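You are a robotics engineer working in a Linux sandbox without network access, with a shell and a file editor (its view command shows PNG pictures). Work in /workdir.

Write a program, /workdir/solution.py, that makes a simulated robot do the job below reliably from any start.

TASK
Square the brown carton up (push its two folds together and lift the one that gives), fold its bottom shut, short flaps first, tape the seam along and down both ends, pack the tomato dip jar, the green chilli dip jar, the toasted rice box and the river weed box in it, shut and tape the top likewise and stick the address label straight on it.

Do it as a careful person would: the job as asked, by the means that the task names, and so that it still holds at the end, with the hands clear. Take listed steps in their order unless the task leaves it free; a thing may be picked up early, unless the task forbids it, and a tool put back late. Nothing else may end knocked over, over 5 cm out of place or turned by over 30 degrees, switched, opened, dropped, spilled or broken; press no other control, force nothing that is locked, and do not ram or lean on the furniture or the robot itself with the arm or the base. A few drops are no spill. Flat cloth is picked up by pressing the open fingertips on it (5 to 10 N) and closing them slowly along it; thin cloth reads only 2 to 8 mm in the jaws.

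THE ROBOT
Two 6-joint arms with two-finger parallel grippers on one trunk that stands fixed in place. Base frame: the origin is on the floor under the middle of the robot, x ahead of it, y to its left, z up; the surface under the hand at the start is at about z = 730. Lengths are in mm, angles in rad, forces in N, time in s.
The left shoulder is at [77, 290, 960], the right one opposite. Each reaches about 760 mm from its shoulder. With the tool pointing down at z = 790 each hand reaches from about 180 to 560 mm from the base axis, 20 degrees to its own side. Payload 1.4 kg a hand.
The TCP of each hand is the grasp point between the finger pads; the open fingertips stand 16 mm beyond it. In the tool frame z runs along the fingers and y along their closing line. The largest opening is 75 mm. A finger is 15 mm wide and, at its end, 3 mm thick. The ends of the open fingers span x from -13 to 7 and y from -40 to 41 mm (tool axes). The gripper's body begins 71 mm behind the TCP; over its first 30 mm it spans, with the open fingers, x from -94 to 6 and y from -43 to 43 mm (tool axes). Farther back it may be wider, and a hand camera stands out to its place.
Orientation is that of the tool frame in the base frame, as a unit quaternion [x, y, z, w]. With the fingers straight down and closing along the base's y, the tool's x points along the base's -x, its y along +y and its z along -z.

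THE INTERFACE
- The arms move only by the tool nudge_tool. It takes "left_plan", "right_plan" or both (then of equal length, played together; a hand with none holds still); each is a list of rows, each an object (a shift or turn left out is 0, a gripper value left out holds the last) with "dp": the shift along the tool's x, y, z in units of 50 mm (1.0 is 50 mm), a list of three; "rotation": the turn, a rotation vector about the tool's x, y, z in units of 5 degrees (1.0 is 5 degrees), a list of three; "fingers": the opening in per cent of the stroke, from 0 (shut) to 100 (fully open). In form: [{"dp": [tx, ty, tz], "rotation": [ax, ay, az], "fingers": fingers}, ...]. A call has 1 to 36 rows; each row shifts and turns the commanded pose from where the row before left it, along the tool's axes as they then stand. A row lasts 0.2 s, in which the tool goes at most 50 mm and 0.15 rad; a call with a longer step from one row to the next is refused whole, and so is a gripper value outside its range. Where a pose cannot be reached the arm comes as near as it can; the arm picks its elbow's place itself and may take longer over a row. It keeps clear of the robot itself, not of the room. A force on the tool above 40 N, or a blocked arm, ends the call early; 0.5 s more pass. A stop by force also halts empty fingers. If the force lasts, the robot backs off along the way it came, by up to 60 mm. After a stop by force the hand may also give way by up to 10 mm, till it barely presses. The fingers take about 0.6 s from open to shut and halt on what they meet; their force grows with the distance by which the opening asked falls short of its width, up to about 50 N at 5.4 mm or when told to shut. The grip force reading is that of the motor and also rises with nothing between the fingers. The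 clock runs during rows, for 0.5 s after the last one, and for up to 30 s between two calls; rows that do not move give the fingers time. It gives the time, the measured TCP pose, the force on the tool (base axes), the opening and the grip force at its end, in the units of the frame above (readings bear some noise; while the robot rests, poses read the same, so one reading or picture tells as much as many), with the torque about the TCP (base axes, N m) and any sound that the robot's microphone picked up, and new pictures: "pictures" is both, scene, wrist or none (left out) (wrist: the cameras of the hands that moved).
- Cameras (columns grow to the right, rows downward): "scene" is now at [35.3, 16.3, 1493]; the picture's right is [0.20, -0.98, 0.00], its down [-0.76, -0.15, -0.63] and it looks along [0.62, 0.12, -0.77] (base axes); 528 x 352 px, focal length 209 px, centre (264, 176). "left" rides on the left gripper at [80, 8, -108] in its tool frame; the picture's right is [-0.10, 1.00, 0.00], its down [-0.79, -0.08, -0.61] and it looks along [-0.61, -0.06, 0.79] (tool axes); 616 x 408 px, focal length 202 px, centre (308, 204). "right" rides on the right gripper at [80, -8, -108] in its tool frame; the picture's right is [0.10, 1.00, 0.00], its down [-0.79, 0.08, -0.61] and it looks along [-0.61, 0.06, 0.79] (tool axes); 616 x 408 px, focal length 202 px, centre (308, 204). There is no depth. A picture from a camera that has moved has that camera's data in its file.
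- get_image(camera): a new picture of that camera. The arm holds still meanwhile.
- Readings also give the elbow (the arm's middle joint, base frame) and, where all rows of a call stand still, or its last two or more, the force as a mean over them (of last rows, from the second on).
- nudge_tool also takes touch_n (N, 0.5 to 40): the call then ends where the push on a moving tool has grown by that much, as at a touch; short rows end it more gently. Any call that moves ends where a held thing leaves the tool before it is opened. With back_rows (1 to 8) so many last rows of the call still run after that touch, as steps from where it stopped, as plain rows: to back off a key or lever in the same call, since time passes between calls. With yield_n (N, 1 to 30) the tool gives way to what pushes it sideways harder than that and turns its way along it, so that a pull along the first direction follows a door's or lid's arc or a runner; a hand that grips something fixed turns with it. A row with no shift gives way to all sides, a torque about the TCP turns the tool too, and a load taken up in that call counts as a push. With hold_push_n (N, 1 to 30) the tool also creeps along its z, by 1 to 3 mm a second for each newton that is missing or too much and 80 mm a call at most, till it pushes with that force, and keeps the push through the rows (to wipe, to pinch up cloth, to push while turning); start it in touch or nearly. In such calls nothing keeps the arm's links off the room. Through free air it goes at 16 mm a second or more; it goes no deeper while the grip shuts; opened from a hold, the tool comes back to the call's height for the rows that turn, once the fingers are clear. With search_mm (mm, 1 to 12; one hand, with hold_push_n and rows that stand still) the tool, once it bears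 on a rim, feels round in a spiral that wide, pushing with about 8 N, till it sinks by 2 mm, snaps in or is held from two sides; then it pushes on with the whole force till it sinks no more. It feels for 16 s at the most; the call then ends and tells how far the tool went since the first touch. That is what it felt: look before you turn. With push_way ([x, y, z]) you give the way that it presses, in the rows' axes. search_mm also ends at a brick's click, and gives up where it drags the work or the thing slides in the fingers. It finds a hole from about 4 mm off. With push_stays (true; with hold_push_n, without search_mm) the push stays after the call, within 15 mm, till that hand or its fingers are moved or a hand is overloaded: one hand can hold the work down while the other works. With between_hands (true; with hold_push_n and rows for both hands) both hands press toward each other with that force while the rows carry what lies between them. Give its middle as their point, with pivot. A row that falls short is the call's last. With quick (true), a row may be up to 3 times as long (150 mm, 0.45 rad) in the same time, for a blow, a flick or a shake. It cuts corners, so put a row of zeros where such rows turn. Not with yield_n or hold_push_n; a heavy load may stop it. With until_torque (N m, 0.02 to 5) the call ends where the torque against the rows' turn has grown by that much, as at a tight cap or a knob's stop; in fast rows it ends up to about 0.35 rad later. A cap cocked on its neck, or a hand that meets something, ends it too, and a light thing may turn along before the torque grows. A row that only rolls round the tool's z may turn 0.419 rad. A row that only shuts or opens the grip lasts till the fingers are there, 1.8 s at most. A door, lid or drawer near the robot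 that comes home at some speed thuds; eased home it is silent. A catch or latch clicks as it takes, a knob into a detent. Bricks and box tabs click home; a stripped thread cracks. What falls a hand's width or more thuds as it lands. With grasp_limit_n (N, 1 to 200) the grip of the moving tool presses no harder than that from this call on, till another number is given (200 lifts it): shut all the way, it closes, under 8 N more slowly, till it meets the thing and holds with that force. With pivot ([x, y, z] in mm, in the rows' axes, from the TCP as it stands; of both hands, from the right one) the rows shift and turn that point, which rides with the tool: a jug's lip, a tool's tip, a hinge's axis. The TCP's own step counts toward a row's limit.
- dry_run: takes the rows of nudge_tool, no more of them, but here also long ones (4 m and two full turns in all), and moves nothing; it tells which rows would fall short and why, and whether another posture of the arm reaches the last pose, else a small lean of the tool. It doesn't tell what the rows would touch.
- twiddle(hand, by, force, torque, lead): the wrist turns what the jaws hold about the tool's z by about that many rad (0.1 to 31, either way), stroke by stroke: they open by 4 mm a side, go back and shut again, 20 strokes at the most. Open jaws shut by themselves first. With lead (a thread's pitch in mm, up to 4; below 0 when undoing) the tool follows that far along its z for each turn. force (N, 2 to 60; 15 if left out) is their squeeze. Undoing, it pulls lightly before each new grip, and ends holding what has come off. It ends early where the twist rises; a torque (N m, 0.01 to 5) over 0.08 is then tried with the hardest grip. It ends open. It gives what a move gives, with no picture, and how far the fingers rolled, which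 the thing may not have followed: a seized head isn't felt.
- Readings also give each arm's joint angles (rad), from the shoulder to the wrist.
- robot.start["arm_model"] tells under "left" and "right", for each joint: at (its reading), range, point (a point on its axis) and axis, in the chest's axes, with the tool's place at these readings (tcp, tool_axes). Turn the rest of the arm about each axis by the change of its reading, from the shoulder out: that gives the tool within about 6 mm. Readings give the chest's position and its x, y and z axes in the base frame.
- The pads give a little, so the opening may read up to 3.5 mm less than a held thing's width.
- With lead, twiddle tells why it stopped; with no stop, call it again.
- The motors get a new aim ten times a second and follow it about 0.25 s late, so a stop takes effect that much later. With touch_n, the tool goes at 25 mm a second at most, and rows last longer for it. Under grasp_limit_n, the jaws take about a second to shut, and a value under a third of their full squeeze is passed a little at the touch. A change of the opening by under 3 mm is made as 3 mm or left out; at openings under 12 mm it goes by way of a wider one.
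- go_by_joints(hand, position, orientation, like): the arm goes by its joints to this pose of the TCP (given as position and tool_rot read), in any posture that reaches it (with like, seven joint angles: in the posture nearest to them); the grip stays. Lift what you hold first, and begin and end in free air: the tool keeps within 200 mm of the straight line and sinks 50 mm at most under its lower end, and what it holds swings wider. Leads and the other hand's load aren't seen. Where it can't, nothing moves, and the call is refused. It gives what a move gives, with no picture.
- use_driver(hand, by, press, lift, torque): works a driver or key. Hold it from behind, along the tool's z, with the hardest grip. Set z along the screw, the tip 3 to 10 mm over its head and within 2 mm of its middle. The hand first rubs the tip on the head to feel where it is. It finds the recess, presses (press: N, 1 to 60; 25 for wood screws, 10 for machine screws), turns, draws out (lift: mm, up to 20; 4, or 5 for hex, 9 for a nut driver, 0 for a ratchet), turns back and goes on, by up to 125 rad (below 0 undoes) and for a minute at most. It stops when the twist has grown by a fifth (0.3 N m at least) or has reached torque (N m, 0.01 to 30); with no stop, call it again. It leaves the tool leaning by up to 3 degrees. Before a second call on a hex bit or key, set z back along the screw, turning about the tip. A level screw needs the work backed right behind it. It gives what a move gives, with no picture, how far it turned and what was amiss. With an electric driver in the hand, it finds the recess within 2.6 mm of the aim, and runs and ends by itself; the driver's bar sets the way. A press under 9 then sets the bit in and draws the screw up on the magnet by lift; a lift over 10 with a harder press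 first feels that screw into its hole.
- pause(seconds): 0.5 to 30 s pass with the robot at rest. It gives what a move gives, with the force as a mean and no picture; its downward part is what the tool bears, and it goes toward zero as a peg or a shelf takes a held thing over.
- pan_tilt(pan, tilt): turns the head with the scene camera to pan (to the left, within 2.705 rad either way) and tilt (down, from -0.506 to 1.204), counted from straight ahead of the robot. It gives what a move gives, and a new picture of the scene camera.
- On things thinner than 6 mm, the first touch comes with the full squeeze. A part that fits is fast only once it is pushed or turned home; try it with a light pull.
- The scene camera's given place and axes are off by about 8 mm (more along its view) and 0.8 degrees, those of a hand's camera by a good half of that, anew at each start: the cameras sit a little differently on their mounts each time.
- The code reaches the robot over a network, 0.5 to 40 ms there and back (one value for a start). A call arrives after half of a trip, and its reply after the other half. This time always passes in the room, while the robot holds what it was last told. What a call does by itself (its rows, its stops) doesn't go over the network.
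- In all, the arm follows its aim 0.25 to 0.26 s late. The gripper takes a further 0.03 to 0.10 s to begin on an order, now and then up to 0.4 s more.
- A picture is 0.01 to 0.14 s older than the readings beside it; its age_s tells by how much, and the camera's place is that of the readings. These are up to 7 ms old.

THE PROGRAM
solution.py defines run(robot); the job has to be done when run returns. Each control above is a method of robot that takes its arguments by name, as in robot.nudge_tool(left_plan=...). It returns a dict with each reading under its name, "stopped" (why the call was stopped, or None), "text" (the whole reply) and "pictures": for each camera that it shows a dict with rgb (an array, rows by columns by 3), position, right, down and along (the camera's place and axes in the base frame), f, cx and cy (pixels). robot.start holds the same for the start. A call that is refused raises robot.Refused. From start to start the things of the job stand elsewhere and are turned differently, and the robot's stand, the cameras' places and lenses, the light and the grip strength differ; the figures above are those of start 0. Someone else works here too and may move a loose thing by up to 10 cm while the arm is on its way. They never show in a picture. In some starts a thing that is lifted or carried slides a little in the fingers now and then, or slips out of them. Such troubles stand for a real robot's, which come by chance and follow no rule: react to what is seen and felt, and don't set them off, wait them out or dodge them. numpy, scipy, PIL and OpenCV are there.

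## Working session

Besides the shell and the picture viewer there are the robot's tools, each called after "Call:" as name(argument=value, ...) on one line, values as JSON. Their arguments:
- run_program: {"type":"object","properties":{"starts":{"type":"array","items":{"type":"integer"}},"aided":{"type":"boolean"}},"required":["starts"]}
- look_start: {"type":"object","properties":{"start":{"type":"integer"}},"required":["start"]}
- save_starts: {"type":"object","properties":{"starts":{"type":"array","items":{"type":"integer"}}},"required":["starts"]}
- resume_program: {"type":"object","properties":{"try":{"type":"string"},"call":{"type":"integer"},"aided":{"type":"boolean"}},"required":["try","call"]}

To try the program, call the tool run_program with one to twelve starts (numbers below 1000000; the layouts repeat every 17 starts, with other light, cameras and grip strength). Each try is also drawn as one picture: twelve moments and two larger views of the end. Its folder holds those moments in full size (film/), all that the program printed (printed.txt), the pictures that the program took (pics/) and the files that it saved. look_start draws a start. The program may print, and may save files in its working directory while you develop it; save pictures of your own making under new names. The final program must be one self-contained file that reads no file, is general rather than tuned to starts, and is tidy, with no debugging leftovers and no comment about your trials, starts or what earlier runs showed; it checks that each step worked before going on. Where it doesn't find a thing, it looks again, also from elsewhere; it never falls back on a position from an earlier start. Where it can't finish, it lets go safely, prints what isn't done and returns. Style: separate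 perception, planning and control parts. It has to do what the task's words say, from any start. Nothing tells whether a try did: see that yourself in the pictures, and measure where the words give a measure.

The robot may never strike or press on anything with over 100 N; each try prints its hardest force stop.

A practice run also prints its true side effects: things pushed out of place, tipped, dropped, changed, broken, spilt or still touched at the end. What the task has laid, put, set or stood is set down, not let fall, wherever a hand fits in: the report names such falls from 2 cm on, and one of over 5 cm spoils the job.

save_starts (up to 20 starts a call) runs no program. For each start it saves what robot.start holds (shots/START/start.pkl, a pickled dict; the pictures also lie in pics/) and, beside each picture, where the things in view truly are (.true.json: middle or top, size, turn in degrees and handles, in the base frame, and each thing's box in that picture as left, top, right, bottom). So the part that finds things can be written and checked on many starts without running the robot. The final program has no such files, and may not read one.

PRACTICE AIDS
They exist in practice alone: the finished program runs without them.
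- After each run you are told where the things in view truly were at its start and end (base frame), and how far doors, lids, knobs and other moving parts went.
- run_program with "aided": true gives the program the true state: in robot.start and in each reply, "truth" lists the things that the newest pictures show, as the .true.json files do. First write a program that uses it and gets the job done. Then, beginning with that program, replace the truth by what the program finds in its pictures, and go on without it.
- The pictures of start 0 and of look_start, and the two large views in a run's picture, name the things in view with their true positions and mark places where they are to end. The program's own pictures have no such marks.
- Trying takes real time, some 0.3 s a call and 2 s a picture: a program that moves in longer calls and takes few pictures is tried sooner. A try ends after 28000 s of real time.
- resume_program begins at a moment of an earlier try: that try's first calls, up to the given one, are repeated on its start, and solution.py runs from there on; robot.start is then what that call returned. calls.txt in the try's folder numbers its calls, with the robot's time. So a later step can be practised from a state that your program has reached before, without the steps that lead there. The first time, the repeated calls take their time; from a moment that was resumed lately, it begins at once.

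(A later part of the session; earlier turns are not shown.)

View /workdir/pics/a.png

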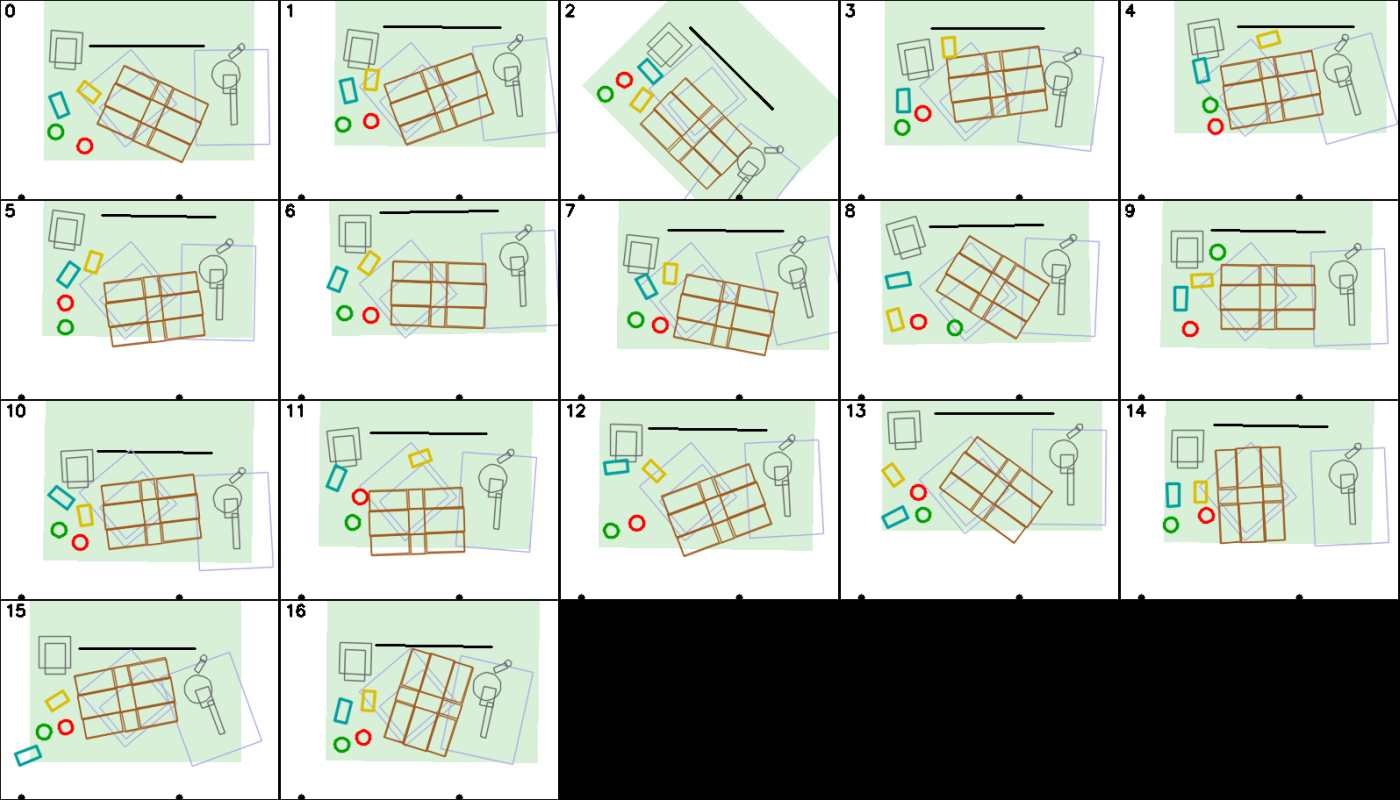

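```bash
cd /workdir && wc -l src/*.py && cat mk.sh && cat src/35_plans.py
```

```text
   613 src/10_geometry.py
   323 src/20_perception.py
   139 src/25_finding.py
   206 src/30_planning.py
   390 src/35_plans.py
    81 src/36_closing.py
   116 src/37_taping.py
    55 src/38_packing.py
    33 src/39_label.py
   260 src/40_control.py
   128 src/45_eyes.py
   142 src/50_hands.py
   279 src/60_job.py
   126 src/62_closing.py
    94 src/63_taping.py
    36 src/64_packing.py
    70 src/65_label.py
    77 src/70_run.py
  3168 total
cat src/*.py devh.py x.py > solution.py && python fake.py "$@"


class Touch:
    """A fingertip on a point of a thing. The point is in the thing's frame, the tool's R in the room's."""

    def __init__(self, point, R, tip):
        self.point, self.R, self.tip = point, R, tip

    def pose(self, frame, shift=0):
        return tip_pose(frame(self.point) + shift, self.R, self.tip)


class Hold:
    """A grip on a thing: the tool's pose in the thing's frame, and the opening and the length of the way in."""

    def __init__(self, arm, pose, opening, way_in):
        self.arm, self.pose, self.opening, self.way_in = arm, pose, opening, way_in

    def hover(self, frame):
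        return (frame * self.pose).backed(self.way_in)

    def settled(self, part):
        """The grip after the thing has turned some part of the way to lie flush between the pads."""
        closing = self.pose.R[:, 1]
        turn = cross(closing, unit(closing * (1, 1, 0)))
        return Pose(self.pose.p, exp_rot(part * turn) @ self.pose.R)


def aims(arm, point, pitches, swings=range(-45, 46, 15), rolls=range(-120, 121, 20)):
    """Orientations of a tool near a point, counted from the plane that the arm works in."""
    pitch, swing, roll = grid(pitches, swings, rolls)
    return down(heading(point - arm.model.chain.base), pitch) @ rx(swing) @ rz(roll)


def slipperiness(R, way):
    """A cost for pushing along a way with so much lean that the fingers' smooth edges touch, and not their pads."""
    x, _, z = np.moveaxis(apply(np.swapaxes(R, -1, -2), way), -1, 0)
    return 4 * np.maximum(0, -0.05 - x) + 6 * np.maximum(0, x - z + 0.3)


def slide(start, goal, part, haste=1.0):
    """Poses part of the way along the table from a start to goals. Haste lets the shift outrun the turn."""
    turn = wrap(heading(goal.R[..., 0]) - heading(start.R[:, 0]))
    return Pose(start.p + (goal.p - start.p) * np.minimum(1, part * haste)[..., None], rz(part * turn) @ start.R)


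class Planner:
    """Chooses places for things, and ways for the hands that are within reach and free."""
    FAR_ROOM = block((545, 900), (-700, -10), (TABLE, TABLE + 200))
    PARKS = {"left": Pose((230, 430, 1000), down(20, 20)), "right": Pose((130, -560, 1000), down(-70, 20))}

    def __init__(self, world, left, right):
        self.world, self.left, self.right = world, left, right

    def other(self, arm):
        return self.left if arm is self.right else self.right

    def space(self, arm, opening=None, put=(), touch=(), skip=(), other="as it is", **options):
        """An arm's room, with some things put elsewhere, some to be touched and some left out."""
        things = {**self.world.things, **{thing.name: thing for thing in put}}
        left_out = [*skip, *[thing.name for thing in touch]]
        return Space(arm.model, arm.opening if opening is None else opening,
                     [solid for name, thing in things.items() if name not in left_out for solid in thing.solids()],
< truncated lines 145-256 >
...      return None

    def squaring_place(self):
        """The flat frame at which to square the carton, and the haste of the way there."""
        carton, goods = self.world["carton"], self.world.goods()
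        start = self.flat_frame(carton.pose)
        x, y, yaw, haste, pitch = grid(range(380, 541, 15), range(-280, -59, 15), range(-111, -68, 7), (1, 3), (0, 8))
        goals = on_table(x, y, yaw)
        outline = start.local(carton.pose(carton.outline()))
        fixed = self.world.solids("table", "carton", *[good.name for good in goods])
        rooms = self.squaring_room()
        room, gaps = np.full(len(x), 50.0), [good.gap(rooms, goals.inverse() * good.pose) for good in goods]
        for part in np.linspace(0.125, 1, 8):
            frames = slide(start, goals, part, haste)
            room = np.minimum(room, distance(fixed, frames[:, None](outline)).min(1) - min(15, 100 * part - 15))
            gaps = [np.minimum(gap, good.gap(rooms[:1], frames.inverse() * good.pose)) for gap, good in zip(gaps, goods)]
        inset = self.world.table.inset(goals[:, None](vec((-200, -50, 0), (200, -50, 0)))).min(1)
        length, angle = start.gap(goals)
        cost = length / 600 + angle / 4 + pitch / 60 + np.abs(yaw + 90) / 200 + haste / 100
        cost += np.maximum(0, -room) / 10 + np.maximum(0, 20 - inset) / 25
        cost += sum(0.3 * (gap < 0) + np.clip(8 - gap, 0, 8) / 80 for gap in gaps)
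        demands = self.fold_demands(goals, (pitch, 0 * pitch), ["carton", *[good.name for good in goods]])
        for demand in demands:
            demand.room = 18
        row = choose("square the carton", demands, np.where(self.flap_room(goals) > 6, cost, np.inf))
        return goals[row], haste[row]

    def carton_drag(self, start, goal):
        """A fingertip of each hand on the flat carton, to drag it from one flat frame to another."""
        frames = [slide(start, goal, np.array(part)) for part in (0, 0.5, 1)]
        carton, best = self.world["carton"], []
        points = np.column_stack(grid(range(-140, 141, 35), (-80, -40, 0, 40, 80), (8,)))
        places = np.array([frame(points) for frame in frames])
        points, places = (array[..., self.world.table.inset(places).min(0) > 20, :] for array in (points, places))
        first, second = (index.astype(int) for index in grid(range(len(points)), range(len(points))))
        reach = [norm((places - arm.model.chain.base)[..., :2]).max(0) for arm in (self.left, self.right)]
        cost = np.abs(norm(points[first] - points[second]) - 190) + 0.5 * norm(points[first] + points[second])
        cost += 0.5 * np.maximum(0, reach[0][first] - 480) + 0.5 * np.maximum(0, reach[1][second] - 480)
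        cost += np.maximum(0, 140 - (places[:, first, 1] - places[:, second, 1]).min(0))
        for i in np.argsort(cost)[:6]:
            room = {"touch": [World.TOP], "skip": [carton.name], "free_balls": FINGER_BALLS}
            for right, merit in self.press(self.right, points[second[i]], frames, self.space(self.right, 0, other=None, **room)):
                balls = self.right.balls([right.pose(frame) for frame in frames[:1] + frames], 0)
                for left, score in self.press(self.left, points[first[i]], frames, self.space(self.left, 0, other=balls, **room)):
                    best.append((min(merit, score) - cost[i] / 300, {self.left: left, self.right: right}))
        return best_of(best, "drag the carton")[0]

    # ---------------------------------------------------------------- holding the carton by a flap

    @staticmethod
    def flap_grips(along, slant, flip, depth=53.0):
        """Tool poses in a flap's frame, with the fingers astride it and pointing at its hinge but for a slant."""
        return Pose(np.stack(np.broadcast_arrays(along, depth, 0.0), -1), rz(slant) @ axes(-Y, X) @ rz(flip))

    @staticmethod
    def upending(carton, goal, part):
        """The carton on its way from lying to standing, with its lowest edge just clear of the table."""
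        pose = carton.pose.towards(goal, part)
        ends = [carton.HALF[1] if carton.flaps["front", end] > 45 else 123.5 for end in Carton.ENDS]
        lowest = pose(np.column_stack(grid((-108, 108), (-ends[0], ends[1]), (-78, 78))))[:, 2].min()
        return pose.moved((TABLE + min(25, 100 * part) - lowest) * Z)

    def stopovers(self, place):
        """The work place, and then other free places for the standing carton, the nearest first."""
        x, y, yaw = grid(range(-80, 41, 40), range(-60, 61, 40), (0, 25, 50))
        places = Pose(place.p + np.column_stack([x, y, 0 * x]), rz(yaw) @ place.R)
        foot = places[:, None](np.column_stack(grid((-108, -54, 0, 54, 108), (-78, 0, 78), (20,))))
        room = np.minimum(distance(self.world.solids("table", "carton"), foot) - 10, self.world.table.inset(foot) - 5).min(1)
        order = np.argsort(np.hypot(x, y) + 2 * yaw)
        return [place] + [places[i] for i in order if room[i] > 0]

    def upend(self, end, place):
        """How a hand takes the lying carton by its upper long flap to stand it with that end up.

        Returns the wall, the hold in the flap's frame, the flap's bend at the start, and the goal."""
        carton, options = self.world["carton"], []
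        wall = max(("front", "back"), key=lambda name: carton.flap(name, end, 0).p[2])
        along, slant, flip, bend = grid(range(-45, 46, 15), range(-70, 71, 10), (0, 180), (-12, -20, -28, -35))
        bend, grips = np.minimum(bend, carton.flaps[wall, end]), self.flap_grips(along, slant, flip)
        entry = Pose((carton.flap(wall, end) * grips).p, (carton.flap(wall, end, bend) * grips).R)
        for arm in (self.left, self.right):
            demand = Demand(self.space(arm, 70, other=None), [entry.backed(back) for back in (55, 25, 0)], 8, 0.15)
            found = ranked([demand], -bend / 150 + np.abs(along) / 300 + np.abs(slant) / 500, 120)
            rows, merit = np.array([row for row, _ in found], int), np.array([score for _, score in found])
            for k, stop in enumerate(self.stopovers(place)[:24] * bool(found)):
                goal = carton.standing(stop, end)
                way = [carton.at(self.upending(carton, goal, part)).flap(wall, end, bend[rows] * max(0, 1 - 3 * part))
                       * grips[rows] for part in (0, 0.17, 0.33, 0.67, 1)]
                final = carton.at(goal).flap(wall, end, 0) * grips[rows]
                demand = Demand(self.space(arm, 26, skip=[carton.name], other=None), way + [final, final.backed(60)], 12, 0.15)
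                options += [(score - 0.3 * (k > 0) - k / 200, Hold(arm, grips[rows[i]], 70, 55), bend[rows[i]], goal)
                            for i, score in ranked([demand], -merit)]
        return (wall, *best_of(options, "stand the carton up"))

    PINCH, PINCH_AT = 5.0, vec(0, -21, -38)
    TIPPING = ((0, 0, 0), (20, 5, 0), (39, 10, 0), (50, 0, 10), (50, 25, 0), (58, 55, 0), (66, 80, 0), (78, 95, 0), (90, 100, -3))

    def tipping(self, carton):
        """The poses through which the upturned carton goes from standing to lying on its far wall.

        It turns between two fingertips: first by its weight, as it is lifted, and then on its far edge, as it is lowered.
        A step is its angle, the fingertips' way from the robot, and its height over the table."""
        angle, away, height = vec(*self.TIPPING).T
        R, place = carton.pose.R @ rx(-angle), self.place_of(carton)
        depth = apply(R, self.PINCH_AT - (0, 123.5, Carton.HALF[2]))[:, 2]
        axis = carton.pose(self.PINCH_AT) * (1, 1, 0) + np.outer(away, place.R[:, 1]) + np.outer(TABLE + depth + height, Z)
        return Pose(axis, R) * Pose(-self.PINCH_AT)

    def pinch(self):
        """A fingertip of each hand on an end wall of the upturned carton."""
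        carton, touches = self.world["carton"], {}
        frames = self.tipping(carton)
        for arm, side in ((self.right, 1), (self.left, -1)):
            point, way = self.PINCH_AT + side * Carton.HALF[0] * X, -side * carton.pose.R[:, 0]
            R = aims(arm, carton.pose(point), range(0, 81, 8), range(-48, 49, 8), range(-120, 121, 10))
            R = R[apply(np.swapaxes(R, 1, 2), way)[:, 0] > 0.08]
            touch = Touch(point, R, foremost(R, way))
            demands = [Demand(self.space(arm, 0, touch=[carton.at(frames[i])], other=None),
                              [touch.pose(frames[i], -back * way) for back in backs], 8, 0.2)
                       for i, backs in ((0, (35, 0)), (2, (0,)), (3, (0,)), (6, (0,)), (-1, (0, 35)))]
            leading = [arm.model.leading(touch.pose(frames[i]), self.PINCH * way, touch.tip) for i in (0, 3, -1)]
            demands.append(Demand(Space(arm.model, 0, []), leading, 5, 0.08))
            row = choose("pinch the carton", demands, leading[0].gap(touch.pose(frames[0]))[0] / 200 + slipperiness(R, way))
            touches[arm] = Touch(point, R[row], touch.tip[row])
        return touches

    def shift(self, end, goal):
        """The wall and the hold by which to carry the standing carton by an upper flap to a goal."""
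        carton, options = self.world["carton"], []
        along, slant, flip = grid((-30, 0, 30), range(-70, 71, 10), (0, 180))
        grips = self.flap_grips(along, slant, flip)
        for wall in Carton.HINGE:
            way = [carton.at(carton.pose.towards(goal, part)).flap(wall, end) * grips for part in (0, 0.5, 1)]
            for arm in (self.left, self.right) * bool(abs(carton.flaps[wall, end]) < 25):
                demands = [Demand(self.space(arm, 40, other=None), [way[0].backed(55), way[0]], 8),
                           Demand(self.space(arm, 40, skip=[carton.name], other=None),
                                  [pose.moved(20 * Z) for pose in way] + [way[-1].backed(55)])]
                options += [(score - 0.1 * (wall in ("left", "right")), wall, Hold(arm, grips[row], 40, 55))
                            for row, score in ranked(demands, np.abs(along) / 200 + np.abs(slant) / 500)]
        return best_of(options, "carry the carton")

    # ---------------------------------------------------------------- the goods

    @staticmethod
    def good_grips(good):
        """Tool poses in a good's frame, and what each costs."""
        height = 2 * good.shape[0].half[2]
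        if isinstance(good, Jar):
            yaw, pitch, along, lean = grid(range(0, 360, 15), (-30, -20, -10, 0, 15, 30, 45, 55, 62), (0,), (0,))
        else:
            yaw, pitch, along, lean = grid((90, 270), (-30, -20, -10, 0, 15, 30, 40, 48, 55), (-24, -12, 0, 12, 24),
                                           (-24, -12, 0, 12, 24))
        place = np.stack([0 * yaw, along, height - 4 + 0 * yaw], -1)
        return Pose(place, ry(lean) @ down(yaw, pitch)), np.abs(pitch) / 150 + np.abs(along) / 120 + np.abs(lean) / 30

    @staticmethod
    def openings(good):
        """The openings with which a hand may come at a good, each with its cost."""
        return (75, 0), (2 * good.shape[0].half[0] + 14, 0.1)

    def pick_demand(self, good, arm, poses, opening):
        space = self.space(arm, opening, touch=[World.TOP], skip=[good.name], other=None)
        return Demand(space, [poses.backed(70), poses.backed(35), poses, poses.moved(30 * Z)], 10, 0.2)

    def picks(self, good, arm, count):
        """The best few holds of a hand on a good, each with its score."""
        grips, cost = self.good_grips(good)
        poses, found = good.pose * grips, []
        for opening, penalty in self.openings(good):
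            lowest = poses.p[:, 2] + 16 * poses.R[:, 2, 2] - opening / 2 * np.abs(poses.R[:, 2, 1]) - TABLE
            found += [(Hold(arm, grips[row], opening, 70), score) for row, score in
                      ranked([self.pick_demand(good, arm, poses, opening)], np.where(lowest > 3, cost + penalty, np.inf), count)]
        return sorted(found, key=lambda pair: -pair[1])[:count]

    def free_spots(self, good, rooms, better_not):
        """Poses on the table for a good, clear of all else and of some rooms, and what each costs."""
        table = self.world.table
        x, y, turn = grid(np.arange(34 - table.half[0], 120, 15), np.arange(table.half[1] - 34, -table.half[1], -15),
                          range(-90, 91, 30))
        spots = Pose(table.pose(np.column_stack([x, y, 0 * x])), rz(turn) @ good.pose.R)
        gap = np.minimum(good.gap(self.world.solids("table", good.name), spots) - 8, good.gap(rooms, spots) - 4)
        keep = (gap > 0) & (table.inset(spots[:, None](good.shape[0].vertices())).min(1) > 8)
        spots, gap = spots[keep], gap[keep]
        cost = norm(spots.p - good.pose.p) / 800 + np.maximum(0, 15 - gap) / 60 + np.abs(turn[keep]) / 900
        return spots, cost + 0.8 * (good.gap(better_not, spots) < 4)

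    def move_away(self, good, rooms, better_not=()):
        """A hold on a good and a pose for it outside some rooms, or None if no hand can take it there."""
        return self.carry(good, *self.free_spots(good, rooms, better_not))

    def carry(self, good, spots, costs):
        """The best hold on a good and the best of some poses to take it to, or None."""
        best = []
        for arm in (self.left, self.right):
            for hold, merit in self.picks(good, arm, 5):
                poses = spots * hold.settled(0.5)
                space = self.space(arm, min(hold.opening, 64), touch=[World.TOP], skip=[good.name], other=None)
                demand = Demand(space, [poses.moved(30 * Z), poses, poses.backed(60)], 12, 0.3)
                best += [(score + merit, hold, spots[row]) for row, score in ranked([demand], costs)]
        return max(best, key=lambda option: option[0])[1:] if best else None

    def pull(self, packet):
        """A hand, its fingertip on a box that is too far away to be gripped, and the pose to drag the box to."""
        dx, dy = grid(range(-120, 121, 20), range(-120, 121, 20))
        shifts, solids, options = np.column_stack([dx, dy, 0 * dx]), self.world.solids("table", packet.name), []
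        gap = np.min([packet.gap(solids, packet.pose.moved(part * shifts)) - 12 * part for part in (0.25, 0.5, 0.75, 1)], 0)
        shifts = shifts[(gap > min(0, packet.gap(solids)) - 3) & (np.hypot(dx, dy) > 30)
                        & (self.world.table.inset(packet.pose.p + shifts) > 50)]
        for arm in (self.left, self.right):
            reach = norm((packet.pose.p + shifts - arm.model.chain.base)[:, :2])
            for i in np.argsort(reach)[:4]:
                point = packet.pose.local(packet.pose.p - 6 * unit(shifts[i])) + 2 * packet.shape[0].half[2] * Z
                goal, space = packet.pose.moved(shifts[i]), self.space(arm, 0, touch=[packet], other=None)
                options += [(score - reach[i] / 100, arm, touch, goal)
                            for touch, score in self.press(arm, point, [packet.pose, goal], space)]
        return best_of(options, f"reach the {packet.name}")
```

```bash
cd /workdir && sed -n 60,178p src/35_plans.py
```

```text
        things = {**self.world.things, **{thing.name: thing for thing in put}}
        left_out = [*skip, *[thing.name for thing in touch]]
        return Space(arm.model, arm.opening if opening is None else opening,
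                     [solid for name, thing in things.items() if name not in left_out for solid in thing.solids()],
                     [solid for thing in touch for solid in thing.solids()],
                     self.other(arm).balls() if isinstance(other, str) else other, arm.held, **options)

    def retreat(self, arm):
        """The pose to which a hand best draws back from whatever it may be touching."""
        back, up = grid((0, 40, 80), (0, 40, 80, 140))
        ends, space = arm.goal.backed(back[:, None]).moved(up[:, None] * Z), self.space(arm)
        q, margin = arm.model.inverse(Pose.stack([arm.goal.moved(part * (ends.p - arm.goal.p)) for part in (0.2, 0.5, 1)], 1))
        return ends[np.argmax(np.minimum(space.clearance(q), 25).sum(1) - (back + up) / 50 - 1000 * (margin.min(1) < 0))]

    def lookouts(self, arm, point, count, distances, room, side=None):
        """Postures from which a hand's camera sees a point, if need be from one side, as unlike each other as can be."""
        random, n = np.random.default_rng(0), 1500 + 400 * count
        slant = np.column_stack([random.uniform(-1.3, 0.4, n), random.uniform(-1.3, 1.3, n), np.ones(n)])
        slant = slant if side is None else side + Z + random.uniform(-0.8, 0.8, (n, 1)) * cross(side, Z)
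        eye = point + unit(slant) * random.uniform(*distances, (n, 1))
        R = axes(point - eye, vec(1, 0.01, 0.02)) @ rz(random.uniform(0, 360, n)) @ rx(-random.uniform(10, 28, n))
        R = R if side is None else R @ ry(random.uniform(-30, 30, n))
        demand = Demand(self.space(arm), [Pose(eye, R) * arm.model.mount().inverse()], room, 0.15)
        q = demand.q[demand.merits() >= 1, 0]
        if not len(q):
            raise Trouble("no place to look from was found")
        weights = vec(1.5, 1.5, 1.5, 1, 1, 0.6)
        picks = [np.argmin(norm((q - (arm.q_goal if count == 1 else q.mean(0))) * weights))]
        while len(picks) < count:
            picks.append(np.argmax(norm((q[:, None] - q[picks]) * weights).min(1)))
        return list(q[picks])

    def press(self, arm, point, frames, space):
        """A shut fingertip that presses down on a point of a thing, in each of the thing's frames."""
        R = aims(arm, frames[0](point), range(0, 81, 10))
        touch = Touch(point, R, foremost(R, -Z))
        poses = [touch.pose(frames[0], 30 * Z)] + [touch.pose(frame) for frame in frames]
        cost = 0.8 * (1 + R[:, 2, 2]) + slipperiness(R, -Z)
        return [(Touch(point, R[row], touch.tip[row]), score) for row, score in ranked([Demand(space, poses, 10)], cost)]

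    # ---------------------------------------------------------------- places for the carton

    def work_place(self):
        """Where the carton stands for the work: x runs along it to the right, y away from the robot."""
        x, y, yaw = grid(range(460, 541, 5), range(-200, -99, 5), (-47, -50, -53, -56))
        places = on_table(x, y, yaw)[:, None]
        foot = places(np.column_stack(grid((-108, 0, 108), (-78, 78), (20,))))
        sweep = places(np.column_stack(grid((-128, 0, 128), (-90, 40, 160), (20,))))
        fixed = self.world.solids("table", "carton", *[good.name for good in GOODS])
        cost = np.hypot(1.5 * (x - 487), y + 130) + np.abs(yaw + 50) * 4
        cost += 4 * np.maximum(0, 15 - self.world.table.inset(foot).min(1))
        cost += 2 * np.maximum(0, 25 - distance(fixed, sweep).min(1))
        return places[np.argmin(cost), 0]

    @staticmethod
    def place_of(carton):
        return on_table(*carton.pose.p[:2], heading(carton.pose.R[:, 0]))

    def work_room(self, place):
        """The room that goods have to leave free for the standing carton, and for taking up the gun."""
        return [block((-128, 128), (-100, 170), (0, 200)).placed(place),
                block((-230, 130), (-150, 130), (0, 200)).placed(self.world["tape gun"].pose)]

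    @staticmethod
    def flat_frame(carton_pose):
        """The frame on the table under the flat carton's middle."""
        return carton_pose.moved(75 * carton_pose.R[..., 0] + (TABLE - carton_pose.p[..., 2:]) * Z)

    FOLD_HEIGHTS = {-1: 3.0, 1: 9.0}
    FOLD_WAYS = {-1: ((-192, 30), (-192, 3), (-180, 3), (-205, 25), (-280, 100)),
                 1: ((192, 30), (192, 9), (135, 110), (10, 150), (10, 60))}

    @staticmethod
    def fold_tool(frame, side, pitch, x, z, height=None):
        """A waypoint with a fingertip's corner before the left (-1) or the right (1) fold.

        The hand leans, and is so far open that the corner is at that height while the other finger is on the table."""
        R = rx(pitch) @ rz(-6 * side) @ axes(vec(-side * sin(24), 0, -cos(24)), -Y)
        opening = np.max((height or Planner.FOLD_HEIGHTS[side]) / np.abs(R[..., 2, 1])) - 6
        opening *= opening > 3
        corner = vec(6.5, side * (opening / 2 + 3), 16)
        return Go(frame * tip_pose(vec(x, -10, z), R, corner), opening, at=corner)

    def squaring_room(self):
        """The room that the carton and the hands need while it is squared, in the flat frame."""
        legs = [self.fold_tool(Pose(), side, pitch, *place)
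                for side, way in self.FOLD_WAYS.items() for place in way for pitch in (0, 8)]
        balls = np.vstack([Cloud(hand_balls(leg.opening) + (0, 0, 0, 10)).placed(leg.to).balls for leg in legs])
        return [block((-188, 188), (-131, 131), (0, 200)), block((-250, 0), (-131, 131), (60, 200)),
                Cloud(balls[balls[:, 2] - balls[:, 3] < 80])]

    @staticmethod
    def swept_room(start, goal, haste):
        """The room that the flat carton sweeps on its way."""
        return [block((-188, 188), (-131, 131), (0, 200)).placed(slide(start, goal, np.array(part), haste))
                for part in np.linspace(0.1, 1, 10)]

    def fold_demands(self, frames, pitches, skip):
        return [Demand(self.space(arm, 8 + 8 * side, touch=[World.TOP], skip=skip, other=None, free_balls=FINGER_BALLS),
                       [self.fold_tool(frames, side, pitch, *place).to for place in self.FOLD_WAYS[side]], 10, 0.15)
                for arm, side, pitch in zip((self.left, self.right), (-1, 1), pitches)]

    @staticmethod
    def flap_room(frame):
        """How much farther from the robot the carton lies than a hand needs to get at its near flaps."""
        return frame.p[..., 0] - 402 - 1.5 * (heading(frame.R[..., 0]) + 90)

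    def fold_pitches(self, frame):
        """How far each hand pitches forward to square the carton where it lies, or None if it cannot."""
        pitch_left, pitch_right = grid((0, 8, 16), (0, 8, 16))
        demands = self.fold_demands(frame, (pitch_left, pitch_right), ["carton"])
        if self.flap_room(frame) > 0 and self.world.table.inset(frame(vec((-200, -30, 0), (200, -30, 0)))).min() > 0:
            for row, score in ranked(demands, (pitch_left + pitch_right) / 100):
                if score > 0.25:
                    return pitch_left[row], pitch_right[row]
        return None

    def squaring_place(self):
        """The flat frame at which to square the carton, and the haste of the way there."""
```

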